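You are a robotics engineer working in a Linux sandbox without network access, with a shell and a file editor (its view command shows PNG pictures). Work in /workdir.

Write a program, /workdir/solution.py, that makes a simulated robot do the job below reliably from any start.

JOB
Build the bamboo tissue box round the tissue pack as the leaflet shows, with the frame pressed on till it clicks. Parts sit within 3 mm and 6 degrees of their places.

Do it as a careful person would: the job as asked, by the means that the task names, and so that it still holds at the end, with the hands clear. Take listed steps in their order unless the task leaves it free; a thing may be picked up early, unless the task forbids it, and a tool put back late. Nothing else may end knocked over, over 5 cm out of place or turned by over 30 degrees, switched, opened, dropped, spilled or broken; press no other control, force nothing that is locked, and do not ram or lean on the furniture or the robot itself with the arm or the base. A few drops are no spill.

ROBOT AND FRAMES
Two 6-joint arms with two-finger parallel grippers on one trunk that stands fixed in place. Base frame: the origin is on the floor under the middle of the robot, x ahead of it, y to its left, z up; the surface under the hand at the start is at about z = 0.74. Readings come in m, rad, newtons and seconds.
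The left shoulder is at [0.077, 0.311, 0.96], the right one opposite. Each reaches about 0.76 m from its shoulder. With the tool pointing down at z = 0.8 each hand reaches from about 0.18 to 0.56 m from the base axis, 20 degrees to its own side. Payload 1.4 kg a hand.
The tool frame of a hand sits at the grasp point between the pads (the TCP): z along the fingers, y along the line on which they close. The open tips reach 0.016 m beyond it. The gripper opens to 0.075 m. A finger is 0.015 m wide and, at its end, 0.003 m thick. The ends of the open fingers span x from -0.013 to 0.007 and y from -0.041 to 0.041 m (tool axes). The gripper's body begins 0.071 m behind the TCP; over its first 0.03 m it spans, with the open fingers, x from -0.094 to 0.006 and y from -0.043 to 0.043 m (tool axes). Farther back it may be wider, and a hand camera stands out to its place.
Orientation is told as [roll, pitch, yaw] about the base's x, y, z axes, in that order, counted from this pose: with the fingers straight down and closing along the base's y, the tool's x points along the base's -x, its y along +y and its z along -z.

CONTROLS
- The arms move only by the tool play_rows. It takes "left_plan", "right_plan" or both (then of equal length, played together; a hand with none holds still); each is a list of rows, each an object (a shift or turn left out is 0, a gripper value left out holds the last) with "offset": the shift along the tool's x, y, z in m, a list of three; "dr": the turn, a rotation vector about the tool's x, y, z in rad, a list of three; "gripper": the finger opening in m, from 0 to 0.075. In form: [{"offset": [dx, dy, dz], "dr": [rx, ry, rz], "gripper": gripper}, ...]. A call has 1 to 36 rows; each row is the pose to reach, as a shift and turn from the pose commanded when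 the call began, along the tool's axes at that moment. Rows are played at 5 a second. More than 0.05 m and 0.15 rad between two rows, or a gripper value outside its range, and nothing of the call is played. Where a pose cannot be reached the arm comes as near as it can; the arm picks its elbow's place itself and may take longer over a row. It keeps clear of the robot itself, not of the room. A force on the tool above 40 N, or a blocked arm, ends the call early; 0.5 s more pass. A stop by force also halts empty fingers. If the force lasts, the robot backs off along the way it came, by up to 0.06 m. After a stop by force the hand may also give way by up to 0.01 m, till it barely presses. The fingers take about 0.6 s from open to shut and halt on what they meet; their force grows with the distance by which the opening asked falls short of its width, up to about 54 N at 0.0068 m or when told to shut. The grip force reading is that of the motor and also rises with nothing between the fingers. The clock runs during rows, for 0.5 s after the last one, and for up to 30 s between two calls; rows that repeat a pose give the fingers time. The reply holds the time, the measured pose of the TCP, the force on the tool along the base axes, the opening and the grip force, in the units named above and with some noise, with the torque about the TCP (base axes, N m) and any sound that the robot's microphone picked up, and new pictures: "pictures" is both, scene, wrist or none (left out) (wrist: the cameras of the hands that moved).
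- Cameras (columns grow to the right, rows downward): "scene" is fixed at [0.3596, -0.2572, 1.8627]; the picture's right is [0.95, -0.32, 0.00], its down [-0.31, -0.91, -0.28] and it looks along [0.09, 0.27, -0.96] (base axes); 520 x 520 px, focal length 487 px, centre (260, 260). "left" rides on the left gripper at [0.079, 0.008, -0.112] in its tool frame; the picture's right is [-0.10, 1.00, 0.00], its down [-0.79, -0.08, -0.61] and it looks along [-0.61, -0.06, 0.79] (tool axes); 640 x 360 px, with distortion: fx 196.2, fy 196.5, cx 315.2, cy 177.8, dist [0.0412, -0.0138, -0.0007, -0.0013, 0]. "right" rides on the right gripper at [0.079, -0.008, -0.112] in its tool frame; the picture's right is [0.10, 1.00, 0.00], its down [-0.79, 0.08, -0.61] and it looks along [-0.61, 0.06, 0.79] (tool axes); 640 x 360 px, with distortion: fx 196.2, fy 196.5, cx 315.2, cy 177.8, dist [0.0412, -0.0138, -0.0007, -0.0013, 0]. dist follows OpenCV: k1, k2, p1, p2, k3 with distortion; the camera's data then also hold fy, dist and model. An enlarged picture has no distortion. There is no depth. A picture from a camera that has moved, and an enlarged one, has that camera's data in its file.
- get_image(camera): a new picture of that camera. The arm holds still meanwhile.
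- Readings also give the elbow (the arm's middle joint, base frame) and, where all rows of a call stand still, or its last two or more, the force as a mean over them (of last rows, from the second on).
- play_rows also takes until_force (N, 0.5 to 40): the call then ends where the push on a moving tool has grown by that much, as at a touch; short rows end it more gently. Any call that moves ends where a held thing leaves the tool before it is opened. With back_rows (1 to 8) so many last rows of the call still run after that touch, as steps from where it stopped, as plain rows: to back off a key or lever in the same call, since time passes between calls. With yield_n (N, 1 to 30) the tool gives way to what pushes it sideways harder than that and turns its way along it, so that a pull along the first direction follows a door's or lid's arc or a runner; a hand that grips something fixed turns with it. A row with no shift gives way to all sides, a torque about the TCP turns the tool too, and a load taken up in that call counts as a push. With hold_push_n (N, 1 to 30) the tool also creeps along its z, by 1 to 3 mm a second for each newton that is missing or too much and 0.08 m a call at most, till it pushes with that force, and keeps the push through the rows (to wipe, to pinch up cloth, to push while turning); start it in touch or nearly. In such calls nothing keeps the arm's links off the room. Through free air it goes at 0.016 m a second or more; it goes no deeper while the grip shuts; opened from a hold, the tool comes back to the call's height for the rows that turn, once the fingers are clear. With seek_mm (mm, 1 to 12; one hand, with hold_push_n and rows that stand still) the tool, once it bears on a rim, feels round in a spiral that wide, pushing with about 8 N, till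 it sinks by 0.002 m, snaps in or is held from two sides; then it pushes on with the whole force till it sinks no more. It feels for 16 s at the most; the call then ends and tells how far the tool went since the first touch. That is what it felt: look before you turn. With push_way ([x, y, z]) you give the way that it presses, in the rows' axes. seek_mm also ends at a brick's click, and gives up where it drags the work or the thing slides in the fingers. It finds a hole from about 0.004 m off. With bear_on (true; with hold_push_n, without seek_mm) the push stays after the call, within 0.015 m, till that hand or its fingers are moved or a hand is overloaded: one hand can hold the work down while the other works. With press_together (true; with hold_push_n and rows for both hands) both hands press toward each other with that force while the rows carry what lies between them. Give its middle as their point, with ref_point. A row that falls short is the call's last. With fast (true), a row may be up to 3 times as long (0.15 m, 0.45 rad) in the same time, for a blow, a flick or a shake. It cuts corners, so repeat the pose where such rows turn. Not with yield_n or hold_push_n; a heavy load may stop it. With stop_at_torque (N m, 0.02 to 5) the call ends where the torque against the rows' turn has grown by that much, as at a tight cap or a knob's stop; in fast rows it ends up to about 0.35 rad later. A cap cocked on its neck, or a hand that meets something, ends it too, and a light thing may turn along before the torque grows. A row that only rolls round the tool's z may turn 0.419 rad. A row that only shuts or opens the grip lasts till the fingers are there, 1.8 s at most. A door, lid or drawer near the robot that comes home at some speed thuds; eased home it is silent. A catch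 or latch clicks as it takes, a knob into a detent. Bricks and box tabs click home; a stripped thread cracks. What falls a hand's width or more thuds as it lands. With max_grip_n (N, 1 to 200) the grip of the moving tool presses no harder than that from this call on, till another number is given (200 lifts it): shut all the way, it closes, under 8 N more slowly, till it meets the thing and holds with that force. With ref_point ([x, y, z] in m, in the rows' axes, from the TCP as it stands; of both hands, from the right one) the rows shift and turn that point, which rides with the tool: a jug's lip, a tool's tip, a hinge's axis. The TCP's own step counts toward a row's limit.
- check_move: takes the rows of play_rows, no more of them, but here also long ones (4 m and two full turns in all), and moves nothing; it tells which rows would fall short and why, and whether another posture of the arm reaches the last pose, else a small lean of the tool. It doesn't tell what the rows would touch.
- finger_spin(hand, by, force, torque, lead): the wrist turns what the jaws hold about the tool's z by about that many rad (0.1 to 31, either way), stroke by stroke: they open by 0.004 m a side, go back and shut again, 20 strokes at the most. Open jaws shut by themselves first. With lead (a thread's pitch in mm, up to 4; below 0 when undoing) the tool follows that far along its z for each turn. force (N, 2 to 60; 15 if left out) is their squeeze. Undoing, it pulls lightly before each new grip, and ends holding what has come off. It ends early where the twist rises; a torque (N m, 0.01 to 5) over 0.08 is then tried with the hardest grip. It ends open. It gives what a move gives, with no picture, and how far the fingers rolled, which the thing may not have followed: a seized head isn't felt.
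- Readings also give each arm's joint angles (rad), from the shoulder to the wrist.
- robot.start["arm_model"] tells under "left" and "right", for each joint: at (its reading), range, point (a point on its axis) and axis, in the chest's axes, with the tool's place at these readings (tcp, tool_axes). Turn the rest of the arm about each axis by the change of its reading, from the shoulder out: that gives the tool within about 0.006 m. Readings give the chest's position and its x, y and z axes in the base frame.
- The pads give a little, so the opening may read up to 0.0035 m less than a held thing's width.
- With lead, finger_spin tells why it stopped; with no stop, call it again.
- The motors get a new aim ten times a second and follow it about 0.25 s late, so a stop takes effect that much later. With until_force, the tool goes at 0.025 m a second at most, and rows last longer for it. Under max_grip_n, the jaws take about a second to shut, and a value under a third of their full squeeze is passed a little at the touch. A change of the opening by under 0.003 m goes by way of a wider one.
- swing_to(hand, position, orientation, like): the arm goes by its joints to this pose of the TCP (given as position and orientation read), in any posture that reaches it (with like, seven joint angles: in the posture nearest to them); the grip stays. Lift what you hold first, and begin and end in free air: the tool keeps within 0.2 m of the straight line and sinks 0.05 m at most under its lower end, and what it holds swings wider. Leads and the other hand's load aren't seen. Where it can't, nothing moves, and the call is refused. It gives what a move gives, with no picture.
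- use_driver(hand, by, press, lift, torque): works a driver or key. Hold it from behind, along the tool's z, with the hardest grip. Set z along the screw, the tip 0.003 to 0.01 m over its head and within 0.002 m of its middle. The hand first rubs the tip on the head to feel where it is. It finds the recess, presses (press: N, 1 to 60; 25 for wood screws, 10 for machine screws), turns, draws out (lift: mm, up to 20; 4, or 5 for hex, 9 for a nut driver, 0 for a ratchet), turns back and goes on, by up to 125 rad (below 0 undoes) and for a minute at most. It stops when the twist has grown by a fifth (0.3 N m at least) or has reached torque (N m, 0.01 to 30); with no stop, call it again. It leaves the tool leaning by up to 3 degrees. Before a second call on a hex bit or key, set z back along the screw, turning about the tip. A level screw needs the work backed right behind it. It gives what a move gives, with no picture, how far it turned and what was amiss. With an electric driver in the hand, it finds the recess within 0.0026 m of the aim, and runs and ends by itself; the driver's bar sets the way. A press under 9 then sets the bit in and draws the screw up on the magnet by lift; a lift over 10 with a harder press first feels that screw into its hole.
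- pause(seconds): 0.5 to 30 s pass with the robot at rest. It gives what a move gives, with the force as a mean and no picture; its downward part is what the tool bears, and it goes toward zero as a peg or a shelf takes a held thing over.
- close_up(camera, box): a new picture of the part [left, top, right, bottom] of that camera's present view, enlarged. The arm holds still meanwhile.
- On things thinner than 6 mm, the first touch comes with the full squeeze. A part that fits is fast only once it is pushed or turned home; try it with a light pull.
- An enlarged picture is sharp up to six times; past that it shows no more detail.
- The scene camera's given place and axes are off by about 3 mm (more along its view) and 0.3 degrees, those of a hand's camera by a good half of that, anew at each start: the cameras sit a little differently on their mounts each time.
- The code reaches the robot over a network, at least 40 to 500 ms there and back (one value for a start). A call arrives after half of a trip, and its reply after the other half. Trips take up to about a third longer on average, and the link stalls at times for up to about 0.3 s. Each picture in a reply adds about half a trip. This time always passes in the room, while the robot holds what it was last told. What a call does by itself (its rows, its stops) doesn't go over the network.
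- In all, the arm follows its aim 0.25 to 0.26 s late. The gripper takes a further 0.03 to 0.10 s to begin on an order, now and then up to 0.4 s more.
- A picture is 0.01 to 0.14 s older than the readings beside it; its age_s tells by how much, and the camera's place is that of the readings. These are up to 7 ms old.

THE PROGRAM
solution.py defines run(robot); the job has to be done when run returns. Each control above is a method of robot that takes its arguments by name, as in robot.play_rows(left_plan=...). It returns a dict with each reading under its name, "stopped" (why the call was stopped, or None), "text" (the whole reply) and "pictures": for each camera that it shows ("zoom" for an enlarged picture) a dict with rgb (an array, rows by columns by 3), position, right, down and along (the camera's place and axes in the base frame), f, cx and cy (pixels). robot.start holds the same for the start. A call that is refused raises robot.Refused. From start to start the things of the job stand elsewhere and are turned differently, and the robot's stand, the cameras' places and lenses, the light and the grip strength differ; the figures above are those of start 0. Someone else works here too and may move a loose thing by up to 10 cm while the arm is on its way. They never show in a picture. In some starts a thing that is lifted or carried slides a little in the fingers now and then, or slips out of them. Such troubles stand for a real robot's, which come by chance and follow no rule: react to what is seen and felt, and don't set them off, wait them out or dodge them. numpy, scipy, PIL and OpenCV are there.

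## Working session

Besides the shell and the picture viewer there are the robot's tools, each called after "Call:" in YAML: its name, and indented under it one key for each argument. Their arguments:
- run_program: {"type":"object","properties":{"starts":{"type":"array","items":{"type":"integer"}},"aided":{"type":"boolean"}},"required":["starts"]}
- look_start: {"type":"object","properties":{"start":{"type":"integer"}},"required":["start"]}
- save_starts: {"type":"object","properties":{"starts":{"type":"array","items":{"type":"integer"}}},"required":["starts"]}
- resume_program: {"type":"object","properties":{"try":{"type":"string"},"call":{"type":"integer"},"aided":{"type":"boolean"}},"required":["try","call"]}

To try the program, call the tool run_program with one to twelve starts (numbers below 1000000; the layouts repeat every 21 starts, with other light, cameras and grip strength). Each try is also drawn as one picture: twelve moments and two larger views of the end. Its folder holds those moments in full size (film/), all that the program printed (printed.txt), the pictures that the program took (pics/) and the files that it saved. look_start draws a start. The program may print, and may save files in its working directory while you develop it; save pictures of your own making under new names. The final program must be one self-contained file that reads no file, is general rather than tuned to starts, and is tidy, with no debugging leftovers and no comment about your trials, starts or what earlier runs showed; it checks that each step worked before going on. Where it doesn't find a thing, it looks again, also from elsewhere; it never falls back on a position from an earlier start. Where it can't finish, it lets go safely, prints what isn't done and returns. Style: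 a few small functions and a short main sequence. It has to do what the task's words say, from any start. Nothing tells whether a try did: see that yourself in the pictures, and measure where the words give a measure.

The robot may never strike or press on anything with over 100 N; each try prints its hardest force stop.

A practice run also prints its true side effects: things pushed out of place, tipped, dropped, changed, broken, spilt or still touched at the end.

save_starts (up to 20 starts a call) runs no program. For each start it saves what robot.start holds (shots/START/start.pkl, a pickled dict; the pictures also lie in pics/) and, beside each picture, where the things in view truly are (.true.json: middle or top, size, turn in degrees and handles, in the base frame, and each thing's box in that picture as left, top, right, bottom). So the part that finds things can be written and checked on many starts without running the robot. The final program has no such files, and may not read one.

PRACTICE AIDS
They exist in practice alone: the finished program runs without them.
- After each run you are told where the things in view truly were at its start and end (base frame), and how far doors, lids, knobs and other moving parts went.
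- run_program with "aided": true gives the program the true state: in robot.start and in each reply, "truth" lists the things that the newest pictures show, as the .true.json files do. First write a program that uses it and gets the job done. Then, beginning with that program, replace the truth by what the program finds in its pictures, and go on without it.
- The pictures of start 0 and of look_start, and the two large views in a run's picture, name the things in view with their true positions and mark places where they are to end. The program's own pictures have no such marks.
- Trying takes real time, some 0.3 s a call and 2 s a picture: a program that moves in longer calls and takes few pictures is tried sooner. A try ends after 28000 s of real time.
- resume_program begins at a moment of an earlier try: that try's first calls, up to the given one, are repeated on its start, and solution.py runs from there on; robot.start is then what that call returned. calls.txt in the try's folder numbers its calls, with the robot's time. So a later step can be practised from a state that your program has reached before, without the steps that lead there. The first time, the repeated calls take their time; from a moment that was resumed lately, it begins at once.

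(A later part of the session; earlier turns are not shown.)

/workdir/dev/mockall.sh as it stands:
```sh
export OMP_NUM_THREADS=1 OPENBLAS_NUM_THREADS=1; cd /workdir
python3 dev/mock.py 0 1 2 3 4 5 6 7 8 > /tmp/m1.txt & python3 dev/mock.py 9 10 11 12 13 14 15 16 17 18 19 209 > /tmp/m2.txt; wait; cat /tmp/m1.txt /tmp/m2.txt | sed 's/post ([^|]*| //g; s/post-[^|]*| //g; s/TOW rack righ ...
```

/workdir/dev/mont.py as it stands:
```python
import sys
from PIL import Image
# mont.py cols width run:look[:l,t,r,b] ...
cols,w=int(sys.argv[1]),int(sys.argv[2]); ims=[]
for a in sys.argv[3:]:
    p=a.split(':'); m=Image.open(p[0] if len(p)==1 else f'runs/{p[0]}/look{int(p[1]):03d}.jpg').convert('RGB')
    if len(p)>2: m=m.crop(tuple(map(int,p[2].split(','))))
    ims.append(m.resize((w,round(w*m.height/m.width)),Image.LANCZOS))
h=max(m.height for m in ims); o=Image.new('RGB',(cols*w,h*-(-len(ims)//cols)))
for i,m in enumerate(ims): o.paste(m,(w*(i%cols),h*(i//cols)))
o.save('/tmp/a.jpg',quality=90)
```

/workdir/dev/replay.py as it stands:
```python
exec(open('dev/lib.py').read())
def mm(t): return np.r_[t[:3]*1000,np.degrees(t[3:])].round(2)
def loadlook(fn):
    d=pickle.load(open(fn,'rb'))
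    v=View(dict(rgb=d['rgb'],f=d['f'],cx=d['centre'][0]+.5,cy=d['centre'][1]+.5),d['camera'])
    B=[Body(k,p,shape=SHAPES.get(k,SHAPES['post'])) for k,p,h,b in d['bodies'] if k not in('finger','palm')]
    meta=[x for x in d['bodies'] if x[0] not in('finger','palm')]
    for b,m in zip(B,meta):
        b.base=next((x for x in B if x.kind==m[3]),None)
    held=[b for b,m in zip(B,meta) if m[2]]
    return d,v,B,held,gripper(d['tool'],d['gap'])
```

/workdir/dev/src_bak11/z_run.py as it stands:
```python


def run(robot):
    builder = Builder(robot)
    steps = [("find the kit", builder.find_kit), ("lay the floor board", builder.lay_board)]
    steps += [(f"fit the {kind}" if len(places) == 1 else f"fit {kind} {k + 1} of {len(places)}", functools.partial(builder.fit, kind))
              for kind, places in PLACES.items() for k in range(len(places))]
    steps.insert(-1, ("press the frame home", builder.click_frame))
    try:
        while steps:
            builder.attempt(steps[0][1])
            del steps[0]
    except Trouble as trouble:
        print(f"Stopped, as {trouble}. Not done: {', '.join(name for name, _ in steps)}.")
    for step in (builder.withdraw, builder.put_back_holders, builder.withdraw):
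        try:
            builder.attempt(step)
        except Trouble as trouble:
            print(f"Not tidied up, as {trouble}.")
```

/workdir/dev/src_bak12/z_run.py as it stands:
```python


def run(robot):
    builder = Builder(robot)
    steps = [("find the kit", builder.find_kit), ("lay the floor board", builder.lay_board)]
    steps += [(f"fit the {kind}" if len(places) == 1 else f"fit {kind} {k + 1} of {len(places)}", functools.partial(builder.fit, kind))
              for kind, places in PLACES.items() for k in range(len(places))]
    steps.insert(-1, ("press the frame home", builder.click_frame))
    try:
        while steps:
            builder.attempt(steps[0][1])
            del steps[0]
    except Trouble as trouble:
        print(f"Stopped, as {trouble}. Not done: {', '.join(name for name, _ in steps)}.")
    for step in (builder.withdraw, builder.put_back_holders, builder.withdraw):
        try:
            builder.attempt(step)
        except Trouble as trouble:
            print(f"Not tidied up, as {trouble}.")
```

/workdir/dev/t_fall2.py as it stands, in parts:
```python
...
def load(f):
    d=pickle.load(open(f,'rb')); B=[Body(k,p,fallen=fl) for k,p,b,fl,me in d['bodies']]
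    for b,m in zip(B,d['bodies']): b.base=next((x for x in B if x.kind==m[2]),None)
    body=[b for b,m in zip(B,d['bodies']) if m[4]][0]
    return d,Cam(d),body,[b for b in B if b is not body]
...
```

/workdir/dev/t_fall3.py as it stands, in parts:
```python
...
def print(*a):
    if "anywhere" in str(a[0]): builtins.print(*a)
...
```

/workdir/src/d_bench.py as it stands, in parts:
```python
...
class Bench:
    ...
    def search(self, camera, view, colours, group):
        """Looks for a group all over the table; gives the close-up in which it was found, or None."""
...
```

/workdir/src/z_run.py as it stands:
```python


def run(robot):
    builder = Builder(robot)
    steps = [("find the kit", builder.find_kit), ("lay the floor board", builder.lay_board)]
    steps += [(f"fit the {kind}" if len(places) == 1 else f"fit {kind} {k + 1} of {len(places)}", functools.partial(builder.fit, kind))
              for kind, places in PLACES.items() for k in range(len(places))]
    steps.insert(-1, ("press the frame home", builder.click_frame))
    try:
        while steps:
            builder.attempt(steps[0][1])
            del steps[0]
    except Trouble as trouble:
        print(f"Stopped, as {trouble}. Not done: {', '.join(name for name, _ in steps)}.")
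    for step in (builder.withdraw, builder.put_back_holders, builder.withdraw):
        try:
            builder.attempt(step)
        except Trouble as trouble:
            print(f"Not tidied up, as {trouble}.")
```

```bash
cd /workdir && awk '/===== pack/,0' runs/038_start316/out.txt | grep  '^    #\|PULL\|TRUTH' | sed 's/post\[[^]]*\]y[-0-9]*t[0-9]* //g; s/\(short\|long\)\[[^]]*\]y[-0-9]*t[0-9]* //g' | cut -c1-200 | head -70; python3 dev/mont.py 3 640 038_start316:030 038_start316:031 038_start316:033 038_start316:034 038_start316:036 038_start316:037 038_start316:039 038_start316:040 038_start316:043; ls runs/038_start316/scene*.png
```

```text
PULL right [-52.    90.07   0.  ] 0.92
    #166 t315.1 play_ l n36  [-0.0053, 0.5881, 0.9712] F [-0.8, 3.0, -0.1] gap 0.075 0.1 
    #167 t315.9 play_ l n1  [-0.0061, 0.5881, 0.9717] F [0.1, 1.7, 0.2] gap 0.075 0.1 
    #168 t324.2 play_ r n36  [0.7443, -0.1639, 0.9165] F [-8.1, -0.1, -0.2] gap 0.0001 39.2 
    #169 t325.2 play_ r n2  [0.7442, -0.1635, 0.9168] F [-4.1, -0.2, 0.4] gap 0.0001 39.4 
    #172 t328.9 play_ r n8  [0.752, -0.1643, 0.8276] F [-6.1, -0.1, 0.5] gap 0.0001 39.4 
    #175 t331.1 play_ r n1  [0.752, -0.1645, 0.824] F [-0.8, -0.5, 1.1] gap 0.0001 39.2 
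    #176 t333.1 play_ r n7 {'until_force': 12} [0.7524, -0.165, 0.8002] F [1.2, 0.4, 0.2] gap 0.0001 39.6 
    #177 t334.1 play_ r n2  [0.7522, -0.1646, 0.7945] F [-2.4, -0.4, 0.7] gap 0.0001 39.8 
    #178 t340.0 play_ r n26 {'until_force': 20} [0.6981, -0.0744, 0.7917] F [0.2, -0.1, -1.1] gap 0.0001 38.8 
    #179 t341.2 play_ r n3  [0.6964, -0.0731, 0.8183] F [3.0, 1.3, -1.6] gap 0.0001 39.5 
PULL right [-24.33  90.8    0.  ] 0.8
    #182 t355.7 play_ r n4  [0.6959, -0.0732, 0.9227] F [1.9, 0.6, -0.9] gap 0.0001 39.8 
    #183 t358.1 play_ r n9  [0.7027, -0.0883, 0.9238] F [-5.0, -0.2, -0.6] gap 0.0001 39.0 
    #186 t361.7 play_ r n8  [0.7117, -0.0891, 0.8344] F [-0.7, 1.0, 1.6] gap 0.0001 39.5 
    #189 t364.2 play_ r n2  [0.7142, -0.0902, 0.827] F [5.9, 1.2, -0.4] gap 0.0001 39.2 
    #190 t366.0 play_ r n6 {'until_force': 12} [0.7142, -0.091, 0.8027] F [-1.8, 0.4, 0.7] gap 0.0001 38.7 
    #191 t367.1 play_ r n2  [0.7137, -0.0911, 0.7968] F [-8.1, -1.4, 2.1] gap 0.0001 39.1 
    #192 t372.6 play_ r n24 {'until_force': 20} [0.6915, 0.0014, 0.7986] F [4.4, 1.8, -1.3] gap 0.0001 39.0 
    #193 t373.9 play_ r n3  [0.6887, 0.0032, 0.8242] F [1.1, 0.1, -1.9] gap 0.0001 39.5 
    #196 t383.1 play_ r n36  [0.1811, -0.6683, 0.956] F [1.1, -3.2, 0.8] gap 0.0001 39.0 
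    #197 t385.7 play_ r n10  [0.0024, -0.5824, 0.9704] F [0.0, -2.4, 0.1] gap 0.0001 39.2 
PULL left [-54.5 -94.4   0. ] 0.92
    #200 t407.4 play_ l n36  [0.7403, 0.2471, 0.9244] F [-7.5, -0.1, 0.2] gap 0.0001 36.3 
    #201 t409.6 play_ l n8  [0.744, 0.1215, 0.9259] F [-7.7, 3.0, -0.2] gap 0.0001 37.4 
    #204 t413.3 play_ l n8  [0.7437, 0.1231, 0.8378] F [0.3, -0.3, 0.6] gap 0.0001 36.7 
    #207 t415.9 play_ l n2  [0.7433, 0.1214, 0.8288] F [-7.0, 3.2, 1.8] gap 0.0001 36.5 
    #208 t417.8 play_ l n6 {'until_force': 12} [0.7435, 0.1215, 0.8056] F [-2.4, 0.6, 2.0] gap 0.0001 37.2 
    #209 t418.8 play_ l n2  [0.7437, 0.121, 0.801] F [-0.4, -0.3, 0.9] gap 0.0001 36.7 
    #210 t425.1 play_ l n28 {'until_force': 20} [0.6878, 0.0256, 0.7985] F [3.4, -0.9, -1.6] gap 0.0001 36.8 
    #211 t426.3 play_ l n3  [0.6879, 0.0275, 0.8255] F [-1.7, 1.0, -0.5] gap 0.0001 36.9 
    #214 t435.6 play_ l n36  [0.2629, 0.6923, 0.9432] F [2.1, 2.5, 0.2] gap 0.0001 36.7 
    #215 t439.0 play_ l n14  [-0.0085, 0.588, 0.972] F [-0.7, 2.3, 0.0] gap 0.0001 36.6 
PULL right [-26.92 100.46   0.  ] 0.8
    #218 t461.7 play_ r n36  [0.7053, -0.101, 0.9224] F [5.2, 1.2, -0.5] gap 0.0001 39.6 
    #219 t462.5 play_ r n1  [0.7052, -0.1012, 0.9218] F [0.5, 0.3, 0.9] gap 0.0001 39.4 
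    #222 t466.1 play_ r n8  [0.7159, -0.0973, 0.831] F [0.3, 1.1, 0.2] gap 0.0001 39.5 
    #225 t468.6 play_ r n2  [0.7151, -0.098, 0.8256] F [-4.0, -0.5, 1.2] gap 0.0001 39.3 
    #226 t470.4 play_ r n6 {'until_force': 12} [0.7149, -0.0974, 0.8006] F [-3.7, -0.1, 1.1] gap 0.0001 39.2 
    #227 t471.4 play_ r n2  [0.7149, -0.0981, 0.796] F [2.0, 0.7, 0.3] gap 0.0001 39.3 
    #228 t477.3 play_ r n26 {'until_force': 20} [0.6895, 0.0041, 0.7968] F [-3.7, -2.2, 1.3] gap 0.0001 39.4 
    #229 t478.5 play_ r n3  [0.6878, 0.0057, 0.8237] F [5.8, 2.8, -0.4] gap 0.0001 38.9 
    #232 t487.8 play_ r n36  [0.1526, -0.6592, 0.9569] F [0.7, -0.2, 0.0] gap 0.0001 39.6 
    #233 t490.2 play_ r n9  [0.0013, -0.5816, 0.969] F [-0.7, -0.4, -0.5] gap 0.0001 39.6 
PULL left [-54.5 -94.4   0. ] 0.8
    #236 t512.1 play_ l n36  [0.7233, 0.2353, 0.9276] F [-3.5, 0.4, -0.1] gap 0.0001 36.6 
    #237 t514.1 play_ l n7  [0.7269, 0.1297, 0.9278] F [-4.7, 1.1, -0.4] gap 0.0001 36.6 
    #240 t517.9 play_ l n8  [0.7418, 0.1253, 0.8382] F [0.6, 0.3, 1.1] gap 0.0001 37.1 
    #243 t520.3 play_ l n2  [0.7415, 0.1244, 0.8296] F [-4.3, 2.2, 1.0] gap 0.0001 36.3 
    #244 t522.1 play_ l n6 {'until_force': 12} [0.7412, 0.1245, 0.8061] F [2.2, -1.9, 1.5] gap 0.0001 37.5 
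    #245 t523.2 play_ l n2  [0.7408, 0.1249, 0.8008] F [-2.1, 0.9, 0.9] gap 0.0001 36.8 
    #246 t529.4 play_ l n28 {'until_force': 20} [0.6848, 0.0296, 0.7982] F [-4.7, 2.5, 1.0] gap 0.0001 37.2 
    #247 t530.6 play_ l n3  [0.6847, 0.0315, 0.8252] F [-6.0, 3.8, -0.2] gap 0.0001 36.9 
    #250 t540.0 play_ l n36  [0.262, 0.6901, 0.953] F [-3.0, -3.4, -2.1] gap 0.0001 36.8 
    #251 t543.4 play_ l n14  [-0.0082, 0.5875, 0.9717] F [-0.2, 2.7, 0.5] gap 0.0001 36.5 
runs/038_start316/scene108.png
runs/038_start316/scene135.png
runs/038_start316/scene198.png
runs/038_start316/scene216.png
runs/038_start316/scene234.png
runs/038_start316/scene5.png
runs/038_start316/scene90.png
```

View /tmp/a.jpg

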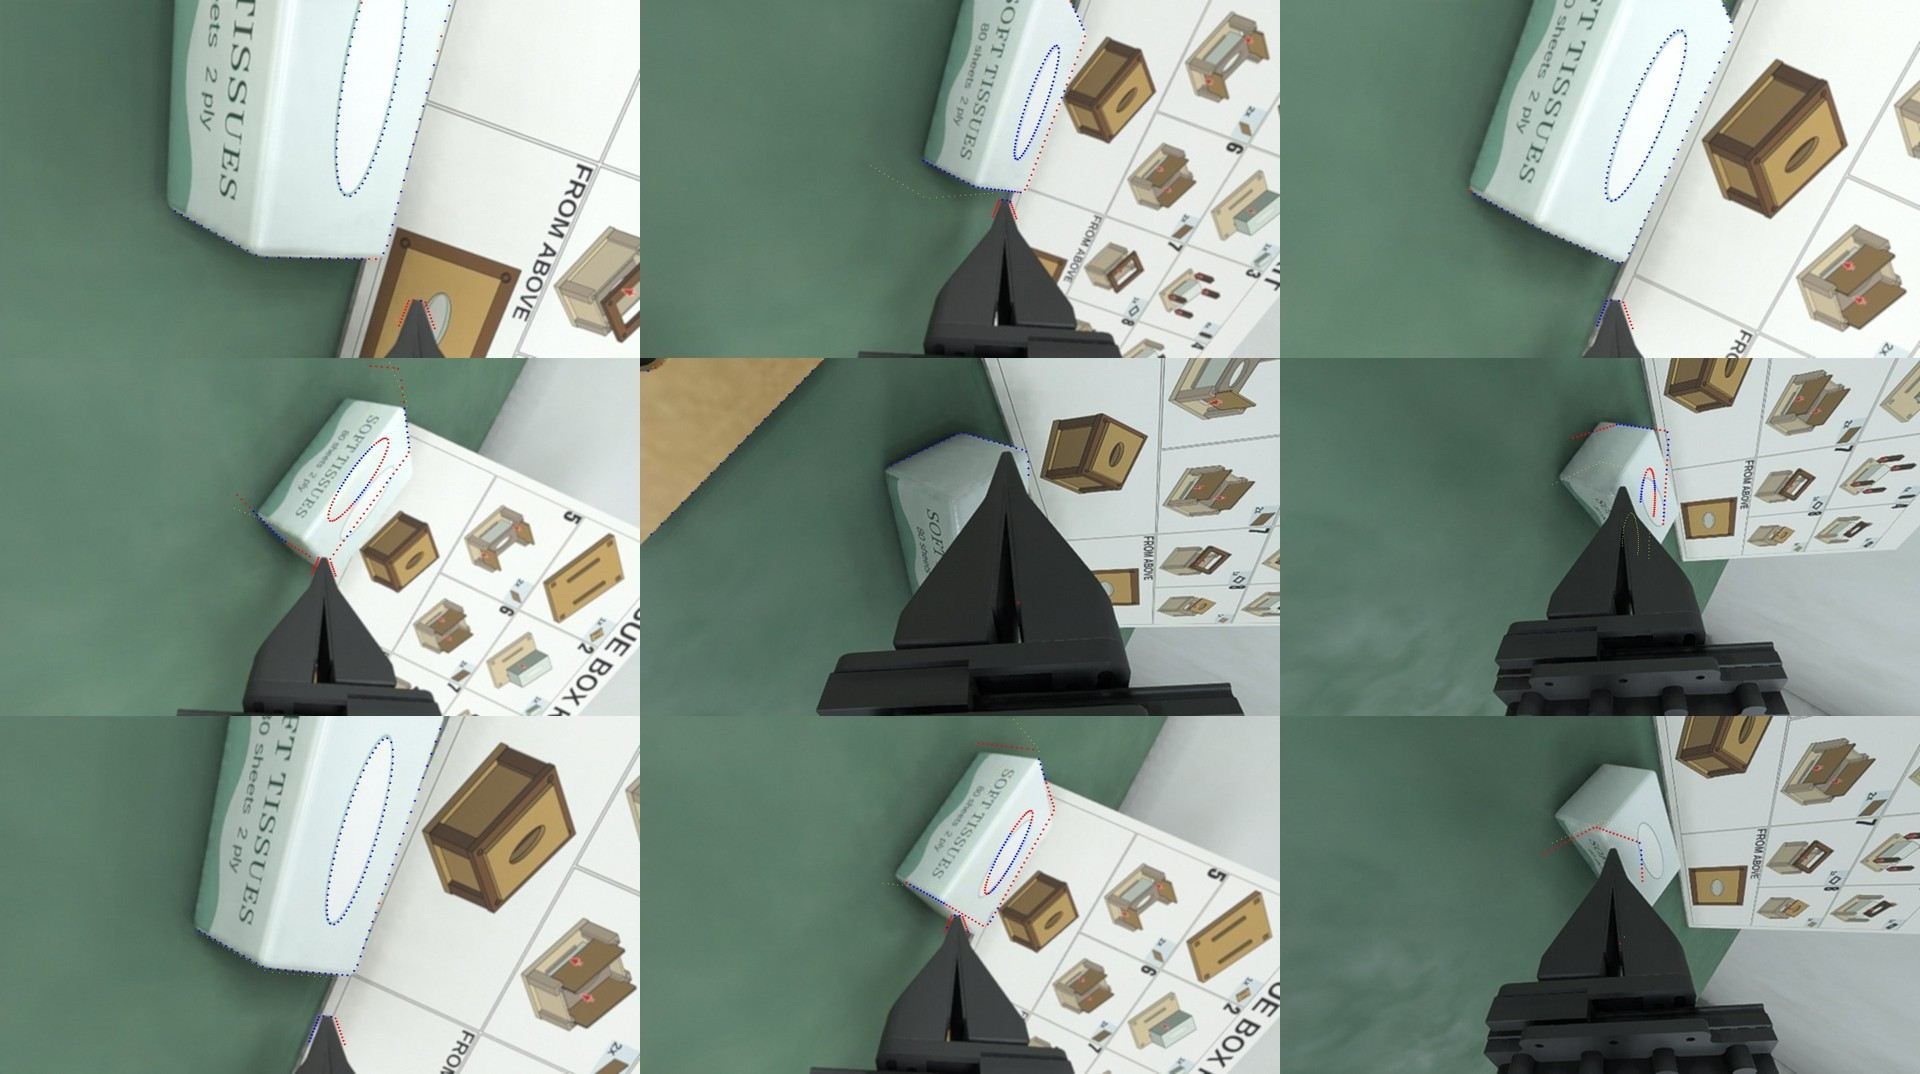

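```bash
cd /workdir && cat dev/mock.py dev/margins.py; sed -n 75,134p src/a_kin.py; for d in runs/*/; do s=${d##*start}; s=${s%/}; [ -f $d/out.txt ] && [ $((s%21)) = 1 ] && { echo $d; awk '/===== pack/,/===== post/' $d/out.txt | grep 'PULL\|PLAN\|TROUBLE' | cut -c1-120; }; done
```

```text
# kinematic dry run of the whole sequence (no vision, no physics)
__name__='x'
exec(open('dev/t_plan.py').read())
exec(compile(open('src/z_run.py').read(),'z_run','exec'))
import builtins,traceback
def mm(t): return np.r_[t[:3]*1000,np.degrees(t[3:])].round(0)
LOG=[]
def print(*a):
    s=' '.join(str(x) for x in a)
    if not s.startswith((' ','SEATED','SURVEY','=====')): LOG.append(s)
class Mock:
    class Refused(Exception): pass
    def __init__(s,i):
        s.start=pickle.load(open(f'shots/{i}/start.pkl','rb')); s.T={h:read_pose(s.start,h) for h in SIDE}; s.g={h:.075 for h in SIDE}; s.t=0; s.width=0; s.lowest=9
    def reply(s):
        r={'stopped':None,'text':'heard: snap'}
        for h in SIDE:
            r[h+'_position']=s.T[h][:3,3]; r[h+'_orientation']=Rotation.from_matrix(s.T[h][:3,:3]@DOWN).as_euler('xyz'); r[h+'_finger_gap']=s.g[h]; r[h+'_force']=[0,0,0]
        return r
    def play_rows(s,left_plan=None,right_plan=None,**k):
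        h='left' if left_plan else 'right'; rows=left_plan or right_plan; s.t+=.2*len(rows)+.7
        prev=np.eye(4)
        for r in rows:
            T=pose(r['offset'],rot(r['dr'])); g=gap_between(T,prev); assert norm(g[:3])<=.05 and norm(g[3:])<=.15,g; prev=T
            if 'gripper' in r: s.g[h]=r['gripper'] or (s.width if 'max_grip_n' in k else 0)
        s.T[h]=s.T[h]@T
        return s.reply()
    def swing_to(s,hand,position,orientation): s.T[hand]=pose(position,Rotation.from_euler('xyz',orientation).as_matrix()@DOWN); return s.reply()
    def pause(s,seconds): return s.reply()
def look(self,*f,**k): self.shots.append(0); self.robot.t+=2; return True
Arm.look=look; Arm.find_fingers=lambda s:True
def check_grooves(a,p): pass
_grip=grip
def grip(arm,body,grasp): arm.robot.width=grasp.width-.001; _grip(arm,body,grasp)
def survey(self,camera,kinds):
    if not self.bodies:
        self.bodies=setup(LAYOUT)[0].bodies
        if SEED:
            rng=np.random.default_rng(SEED*100+LAYOUT)
            for k in LOOSE:
                b=self.all(k)[0]; r=Relief(self.without(*self.group(b)))
                for _ in range(20):
                    a=rng.uniform(0,6.3); at=shifted(b.pose,rng.uniform(.03,.1)*np.array([math.cos(a),math.sin(a),0]))@flat(0,0,0,rng.normal()*.2)
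                    if free_spot(k,at,r) and at[0,3]<.77: break
                else: continue
                if rng.random()<.35: LOG.append(f'moved {k} {b.pose[:2,3]} -> {at[:2,3]}'); self.shift(b,at)
    return []
Bench.survey=survey
SEED=int(os.environ.get('SEED',0))
PITCH={0:(-2.6,-.9),1:(1.7,.4),2:(0,.4),3:(-2.7,-3.1),4:(-1.7,-2.3),5:(-1.7,-3.9),6:(-1.1,.5),7:(-5.9,-2.4),8:(-.6,.2),9:(-1.4,1.3),11:(-1.6,1.3),12:(2.4,2),13:(-1,-1.2),14:(-2.3,3),15:(-4.4,-1.5),16:(3.7,-1.1),17:(2.4,-.3),18:(2.7,1.4),19:(2.1,-3.3)}
_init=Arm.__init__
def init(self,robot,bench,hand):
    _init(self,robot,bench,hand); e=np.zeros(18); p=PITCH.get(LAYOUT,(-3,-3))[hand=='right']
    if os.environ.get('PITCH'): p=float(os.environ['PITCH'])
    e[3]=math.radians(p); e[6]=.23*e[3]; self.set_errors(e)
Arm.__init__=init
for LAYOUT in map(int,sys.argv[1:]):
    LOG.clear(); t=time.time(); m=Mock(LAYOUT)
    try: run(m)
    except Exception: LOG.append(traceback.format_exc())
    out=[]
    for l in LOG:
        l=re.sub(r"array\(\[[^\]]*\]\), ",'',l) if (re:=__import__('re')) else l
        l=l.replace("PLAN ","").replace(" None","-").replace("'left', ","L").replace("'right', ","R")
        if re.match(r'\w+ \([LR]0\.[0-4]\d?, [\d.]+\)-$',l): continue
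        out.append(l)
    builtins.print(f'## {LAYOUT} robot {m.t:.0f}s cpu {time.time()-t:.0f}s:',' | '.join(out),flush=True)
import glob,re,sys,numpy as np
R={};S={}
for f in sorted(glob.glob(sys.argv[1]+'/out.txt')):
    L=open(f).read().split('\n')
    for i,l in enumerate(L):
        if l.startswith('  look'):
            sup=re.findall(r'\| (\w+) ([\d.]+)/',l.split('||')[0]); held=re.match(r'\s+wide (\w+)',L[i-1] if not L[i-1].startswith('SHIFTED') else L[i-2])
            for k,s in sup:
                R.setdefault((k,'seated' if L[i+1].startswith('SEATED') and k==sup[-1][0] else ''),[]).append((float(s),f[5:-8].replace('_start',':')+':'+l[6:9]))
        m=re.match(r'SEATED (\w+) (\w+) \[(.*)\]',l)
        if m: S.setdefault(m[1],[]).append([float(x) for x in m[3].split()])
for k,v in sorted(R.items()): v.sort(); print(k,len(v),v[:5],'med',v[len(v)//2][0])
np.set_printoptions(precision=1,suppress=True)
for k,v in S.items(): v=np.array(v); print(k,len(v),'sd',v.std(0),'xy top',np.sort(np.hypot(v[:,0],v[:,1]))[-4:],'z',np.sort(np.abs(v[:,2]))[-3:],'rot',np.sort(np.linalg.norm(v[:,3:],axis=1))[-3:])


# ---------------------------------------------------------------- arm kinematics

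SIDE = {"left": 1.0, "right": -1.0}
SHOULDER = {hand: np.array([0.06, 0.3 * side, 0.96]) for hand, side in SIDE.items()}
UPPER, FORE, FORE_BEND = 0.264, math.hypot(0.245, 0.06), math.atan2(0.06, 0.245)
WRIST, HAND, HAND_OFFSET = 0.074, 0.1663, 0.044
Q_LOW = np.array([-2.583, -1.536, 0.035, -1.536, 0.035, -2.059])
Q_HIGH = np.array([3.019, 2.059, 3.054, 1.536, 3.107, 2.059])


def chain(hand, q):
    """Tool pose, and a point and the axis of each of the six joints."""
    s = SIDE[hand]
    point, frame, points, axes = SHOULDER[hand], np.eye(3), [], []
    steps = ((-s * Z, 0, (0.02, 0, 0)), (Y, 0, (0, 0, UPPER)), (Y, 1, (0.245, 0, 0.06)),
             (Y, 1, (0, 0, -WRIST)), (s * X, 1, (0, 0, 0)), (s * Z, 0, (-HAND_OFFSET, 0, -HAND)))
    for angle, (axis, square, link) in zip(q, steps):
        points.append(point)
        axes.append(frame @ axis)
        frame = frame @ rot(axis * (angle - square * math.pi / 2))
        point = point + frame @ link
    return pose(point, frame @ DOWN), np.array(points), np.array(axes)


def forward(hand, q):
    return chain(hand, q)[0]


def inverse(hand, tool, short=0.0):
    """Joint angles for a tool pose, stretching the arm to no less than so short of full; and how much it has to spare."""
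    s = SIDE[hand]
    wrist = tool[:3, 3] - HAND_OFFSET * tool[:3, 0] - HAND * tool[:3, 2] - SHOULDER[hand]
    heading = math.atan2(wrist[1], wrist[0])
    c, n = math.cos(heading), math.sin(heading)
    local = np.array([[c, n, 0], [-n, c, 0], [0, 0, 1]]) @ tool[:3, :3]
    pitch = math.atan2(-local[0, 2], -local[2, 2])
    lean = math.asin(min(1.0, max(-1.0, local[1, 2])))
    roll = yaw_of(rot(-X * lean) @ rot(-Y * pitch) @ local @ DOWN)
    out = math.hypot(wrist[0], wrist[1]) - 0.02 + WRIST * math.sin(pitch)
    up = wrist[2] + WRIST * math.cos(pitch)
    span = math.hypot(out, up)
    cosine = (min(span, UPPER + FORE - short) ** 2 - UPPER ** 2 - FORE ** 2) / (2 * UPPER * FORE)
    bend = math.acos(min(1.0, max(-1.0, cosine)))
    q2 = math.atan2(out, up) - math.atan2(FORE * math.sin(bend), UPPER + FORE * math.cos(bend))
    q3 = bend + FORE_BEND
    q = np.array([-s * heading, q2, q3, wrap(pitch - q2 - q3 + math.pi), s * lean + math.pi / 2, s * roll])
    return q, UPPER + FORE - short - span


def twists(tool, points, axes):
    """How the tool shifts and turns for a turn about each of these axes."""
    return np.c_[np.cross(axes, tool[:3, 3] - points), axes]


def joint_shares(hand, q):
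    """How the joints turn, damped near full stretch, to shift the tool along each axis."""
    rates = twists(*chain(hand, q))
    return np.linalg.solve(rates @ rates.T + 1e-4 * np.eye(6), rates[:, :3])
runs/009_start1/
runs/015_start1/
PLAN pack None None
PULL right [-78.   0.   0.] 1.02
PLAN pack None None
PULL right [-56.02  15.01   0.  ] 0.6
PLAN pack ('right', 1.12, array([-10.54,  -0.  ,  37.53]), 0.8) ('right', 1.12, array([-10.54,  -0.  ,  37.53]), 0.8)
PLAN pack ('right', 0.0, array([ 0. ,  0. , 37.6]), 0.0) None
runs/019_start43/
PLAN pack None None
PULL right [-62.23  62.23   0.  ] 1.02
PLAN pack None None
PULL right [-99.   0.   0.] 1.02
PLAN pack ('right', 1.49, array([-9.68, -0.  , 36.36]), 0.95) ('right', 1.04, array([ 7.32, -0.  , 36.36]), 0.95)
PLAN pack ('right', 0.0, array([ 0. ,  0. , 37.6]), 0.0) None
runs/023_start22/
PLAN pack None None
PULL right [-99.   0.   0.] 1.02
PLAN pack None None
PULL right [-68.42 -39.5    0.  ] 0.8
PLAN pack ('right', 0.63, array([ 4.7, -0. , 38.7]), 0.55) None
TROUBLE the pack has been moved
PLAN pack ('right', 0.92, array([-11.2 ,  -0.  ,  38.12]), 0.7) ('right', 0.92, array([-11.2 ,  -0.  ,  38.12]), 0.7)
TROUBLE something lies under the pack
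TROUBLE the board is not where it was
TROUBLE the board is not where it was
runs/026_start106/
PLAN pack None None
PULL right [-19.15 -71.48   0.  ] 0.92
PLAN pack None None
PULL right [-62.23  62.23   0.  ] 1.02
PLAN pack None None
PULL right [-99.   0.   0.] 1.02
PLAN pack None None
PULL right [-94.   0.   0.] 0.75
PLAN pack ('right', 0.63, array([-3.5,  0. , 38.9]), 0.4) None
runs/032_start148/
PLAN pack None None
PULL right [-105.29   28.21    0.  ] 1.02
PLAN pack None None
PULL right [-100.46  -26.92    0.  ] 0.6
PLAN pack ('right', 0.16, array([ 3.5, -0. , 38.9]), 0.4) None
runs/033_start169/
PLAN pack None None
PULL right [-26.92 100.46   0.  ] 0.8
PLAN pack None None
PULL left [-54.5 -94.4   0. ] 0.92
PLAN pack None None
PULL right [-109.    0.    0.] 0.8
PLAN pack ('right', 1.11, array([-9.68, -0.  , 36.36]), 0.95) ('right', 0.87, array([ 6.46, -0.  , 37.53]), 0.8)
TROUBLE the pack slipped out
PLAN pack None None
PULL right [-65.68  17.6    0.  ] 0.55
TROUBLE the pack is not where it was
PLAN pack ('right', 0.3, array([-4.7,  0. , 38.7]), 0.55) None
runs/035_start1/
PLAN pack None None
PULL right [-105.29   28.21    0.  ] 1.02
PLAN pack None None
PULL right [-100.46  -26.92    0.  ] 0.6
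TROUBLE the pack is not where it was
PLAN pack ('right', 0.16, array([ 3.5, -0. , 38.9]), 0.4) None
runs/038_start316/
PLAN pack None None
PULL right [-52.    90.07   0.  ] 0.92
PLAN pack None None
PULL right [-24.33  90.8    0.  ] 0.8
TROUBLE the pack is not where it was
PLAN pack None None
PULL left [-54.5 -94.4   0. ] 0.92
TROUBLE the pack is not where it was
PLAN pack None None
PULL right [-26.92 100.46   0.  ] 0.8
TROUBLE the pack is not where it was
PLAN pack None None
PULL left [-54.5 -94.4   0. ] 0.8
TROUBLE the pack is not where it was
```

```bash
cd /workdir && cat > dev/pulls.py <<'EOF'
import glob,re,sys
rows=[]
for f in sorted(glob.glob('runs/02[56]_*/out.txt')+glob.glob('runs/0[3-9]*/out.txt')):
    L=[l for l in open(f).read().split('\n') if not l.startswith(('    #','   wide'))]
    for i,l in enumerate(L):
        if l.startswith('PULL'):
            for j in range(i+1,min(i+8,len(L))):
                if L[j].startswith('TROUBLE'): break
                if L[j].startswith('   at') and L[j+1].startswith('  look'):
                    m=re.search(r'\| (\w+) ([\d.]+)/\d+ \[([^\]]*)\]',L[j+1]); v=[float(x) for x in m[3].split()]
                    s=int(f.split('start')[1].split('/')[0])
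                    rows.append((m[1],s%21,f[5:8],re.sub(r' +',' ',re.sub(r'\.\d*(?=[ \]].*\])','',l[5:])),m[2],round(v[0]),round(v[1]),round(v[5]),'T' if L[j+2].startswith('TROUBLE') else ''));break
for r in sorted(rows):
    if abs(r[5])+abs(r[6])>14 or r[8] or abs(r[7])>12: print(*r)
import collections; print(collections.Counter(r[0] for r in rows))
EOF
python3 dev/pulls.py; cat dev/t_plan.py | head -30
```

```text
board 8 030 left [-66 66 0 ] 0.6 0.94 40 -40 -7 
board 8 033 left [-52 90 0 ] 0.6 0.88 11 -10 -12 
board 8 033 left [-73 73 0 ] 0.6 0.51 48 -52 -6 T
board 8 035 left [-73 73 0 ] 0.6 0.83 21 -7 -12 
board 8 035 left [-73 73 0 ] 0.8 0.50 42 -47 -2 T
board 8 038 left [-73 73 0 ] 0.6 0.57 45 -54 -8 T
board 8 038 left [-73 73 0 ] 0.6 0.85 24 -10 -14 
frame 7 032 right [-100 26 0 ] 0.8 0.95 12 -6 6 
frame 7 038 right [-100 26 0 ] 0.8 0.96 12 -5 4 
lid 0 026 right [-49 -85 0 ] 1.02 0.92 10 14 -2 
lid 0 031 right [-54 -94 0 ] 1.02 0.85 18 33 0 
pack 0 031 left [-105 -28 0 ] 0.92 0.97 20 -4 33 
pack 0 035 left [-105 -28 0 ] 0.92 0.97 16 -9 34 
pack 0 038 left [-105 -28 0 ] 0.92 0.97 11 -9 31 
pack 1 026 right [-19 -71 0 ] 0.92 0.93 28 11 22 
pack 1 026 right [-62 62 0 ] 1.02 0.74 26 12 -18 
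pack 1 026 right [-94 0 0.] 0.75 0.97 -4 -10 15 
pack 1 032 right [-100 -26 0 ] 0.6 0.98 -2 14 -21 
pack 1 033 right [-26 100 0 ] 0.8 0.87 21 5 -8 
pack 1 033 right [-65 17 0 ] 0.55 0.48 13 20 -20 T
pack 1 035 right [-100 -26 0 ] 0.6 0.28 8 17 -17 T
pack 1 038 left [-54 -94 0 ] 0.8 0.11 -8 -1 3 T
pack 1 038 left [-54 -94 0 ] 0.92 0.42 32 12 -1 T
pack 1 038 right [-24 90 0 ] 0.8 0.34 13 -4 -19 T
pack 1 038 right [-26 100 0 ] 0.8 0.40 35 -6 -18 T
pack 1 038 right [-52 90 0 ] 0.92 0.75 36 1 -6 
pack 9 025 left [-66 -66 0 ] 0.75 0.85 32 0 4 
pack 9 030 left [-13 51 0 ] 0.55 0.38 16 -1 3 T
pack 9 030 left [-34 -58 0 ] 0.75 0.67 17 -1 15 
pack 9 030 left [-37 64 0 ] 0.8 0.97 25 1 -9 
pack 9 030 left [-51 13 0 ] 0.75 0.94 -3 6 -13 
pack 9 035 left [ -26 -100 0 ] 0.75 0.85 27 4 15 
pack 9 036 left [ -26 -100 0 ] 0.75 0.82 27 4 15 
pack 10 025 left [-45 26 0 ] 0.55 0.94 17 10 -6 
pack 10 032 left [-74 0 0.] 0.55 0.97 -2 -9 15 
pack 10 035 left [-68 0 0.] 0.55 0.97 -11 -6 10 
pack 10 036 left [-68 0 0.] 0.55 0.97 -11 -5 9 
pack 12 025 left [-90 -24 0 ] 0.75 0.90 18 -4 30 
pack 20 036 right [ 0 104 0.] 0.6 0.98 7 2 -13 
plate 13 030 left [-62 62 0 ] 0.55 0.98 0 4 14 
Counter({'pack': 55, 'plate': 25, 'lid': 15, 'board': 7, 'frame': 3})
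exec(open('dev/lib.py').read())
class R: start=pickle.load(open('shots/0/start.pkl','rb'))
def setup(i):
    b=Bench(); T=truebodies(truth(i),180)
    for k in LOOSE:
        t=[x for x in T if x.kind==k]
        if not t and k=='rack':
            L=[x for x in T if x.kind in('short','long')]; c=np.mean([x.pose[:3,3] for x in L],0); t=[Body('rack',flat(c[0],c[1],TABLE,yaw_of(L[0].pose)))]
        g=as_packed(k,t[0].pose); b.bodies+=g
        for x in g[1:]:
            m=min((y for y in T if y.kind==x.kind),key=lambda y:np.linalg.norm(y.pose[:2,3]-x.pose[:2,3]))
            assert np.linalg.norm(m.pose[:2,3]-x.pose[:2,3])<.003
            x.pose=pose(x.pose[:3,3],m.pose[:3,:3])
    return b,[Arm(R,b,h) for h in SIDE]
def desc(m): 
    if m is None: return 'NONE'
    return f'{m.arm.hand[0].upper()}{m.cost:.2f}'
if __name__=='__main__':
  for i in map(int,sys.argv[1:]):
    t=time.time(); b,arms=setup(i); P=Planner(b,arms); s=f'{i:2d} '
    for k in('board','pack','post','plate','short','long','frame','lid'):
        for x in sorted(b.all(k),key=lambda x:x.pose[0,3]):
            m=next(P.takes(k,x.pose,P.relief(x)),None); s+=f'{k}:{desc(m)} '
            if m is None and not x.base:
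                for n in range(6):
                    p=P.pull(x)
                    if p is None: s+='(NOPULL) '; break
                    s+=f'(pull {p.arm.hand[0]} {math.acos(-p.tool[2,2]):.2f} {np.linalg.norm(p.stroke)*1000:.0f}) '; x.pose=shifted(x.pose,p.stroke*(1-.008/np.linalg.norm(p.stroke)))
                    if next(P.takes(k,x.pose,P.relief(x)),None): break
            b.bodies.remove(x)
```

```bash
cd /workdir && export OMP_NUM_THREADS=1 OPENBLAS_NUM_THREADS=1; python3 - <<'EOF'
exec(open('dev/replay.py').read())
for k in (30,33,36): d=pickle.load(open(f'runs/038_start316/look0{k}.pkl','rb')); print(d['tool'][:3,3])
EOF
(for p in -8 -6 -4; do PITCH=$p python3 dev/mock.py 1; done > /tmp/o1 & for p in 0 3 6; do PITCH=$p python3 dev/mock.py 1; done > /tmp/o2; wait; cat /tmp/o1 /tmp/o2 | sed 's/post ([^|]*| //g; s/post-[^|]*| //g; s/TOW rack right \[[^]]*\]/T/g; s/\.[0-9][0-9][0-9]//g; s/  */ /g' | cut -c1-460)
```

```text
[ 0.757 -0.161  0.823]
[ 0.716 -0.086  0.826]
[0.75  0.127 0.826]
## 1 robot 204s cpu 46s: board-- | PULL left [-104. 0. 0.] 0.75 | board (L0.89, 0.8) (L0.89, 0.8) | pack-- | TROUBLE no hand can get at the pack | pack-- | TROUBLE no hand can get at the pack | pack-- | TROUBLE no hand can get at the pack | pack-- | TROUBLE no hand can get at the pack | Stopped, as no hand can get at the pack. Not done: fit the pack, fit post 1 of 4, fit post 2 of 4, fit post 3 of 4, fit post 4 of 4, fit the plate, fit short 1 of 2, fit sh
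## 1 robot 181s cpu 44s: board- (L1.6, 0.95) | pack-- | TROUBLE no hand can get at the pack | pack-- | TROUBLE no hand can get at the pack | pack-- | TROUBLE no hand can get at the pack | pack-- | TROUBLE no hand can get at the pack | Stopped, as no hand can get at the pack. Not done: fit the pack, fit post 1 of 4, fit post 2 of 4, fit post 3 of 4, fit post 4 of 4, fit the plate, fit short 1 of 2, fit short 2 of 2, fit long 1 of 2, fit long 2 of 2, fit the
## 1 robot 183s cpu 45s: board- (L1.23, 0.95) | pack-- | TROUBLE no hand can get at the pack | pack-- | TROUBLE no hand can get at the pack | pack-- | TROUBLE no hand can get at the pack | pack-- | TROUBLE no hand can get at the pack | Stopped, as no hand can get at the pack. Not done: fit the pack, fit post 1 of 4, fit post 2 of 4, fit post 3 of 4, fit post 4 of 4, fit the plate, fit short 1 of 2, fit short 2 of 2, fit long 1 of 2, fit long 2 of 2, fit th
## 1 robot 845s cpu 23s: board (L0.92, 0.8) (L0.87, 0.8) | pack-- | PULL right [-105 28 0. ] 1.02 | pack-- | PULL right [-100 -26 0. ] 0.6 | plate (L1.32, 0.8) (L1.11, 0.8) | lid (L1.14, 0.8) (L1.14, 0.8)
## 1 robot 846s cpu 23s: board (L0.9, 0.8) (L0.85, 0.8) | pack-- | PULL right [-105 28 0. ] 1.02 | pack-- | PULL right [-100 -26 0. ] 0.6 | plate (L1.29, 0.8) (L1.11, 0.8) | lid (L1.14, 0.8) (L1.14, 0.8)
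## 1 robot 877s cpu 24s: board (L0.88, 0.8) (L0.83, 0.8) | pack-- | PULL right [-105 28 0. ] 1.02 | pack-- | PULL right [-100 -26 0. ] 0.6 | plate (L1.29, 0.8) (L1.11, 0.8) | lid (L1.14, 0.8) (L1.14, 0.8)
```

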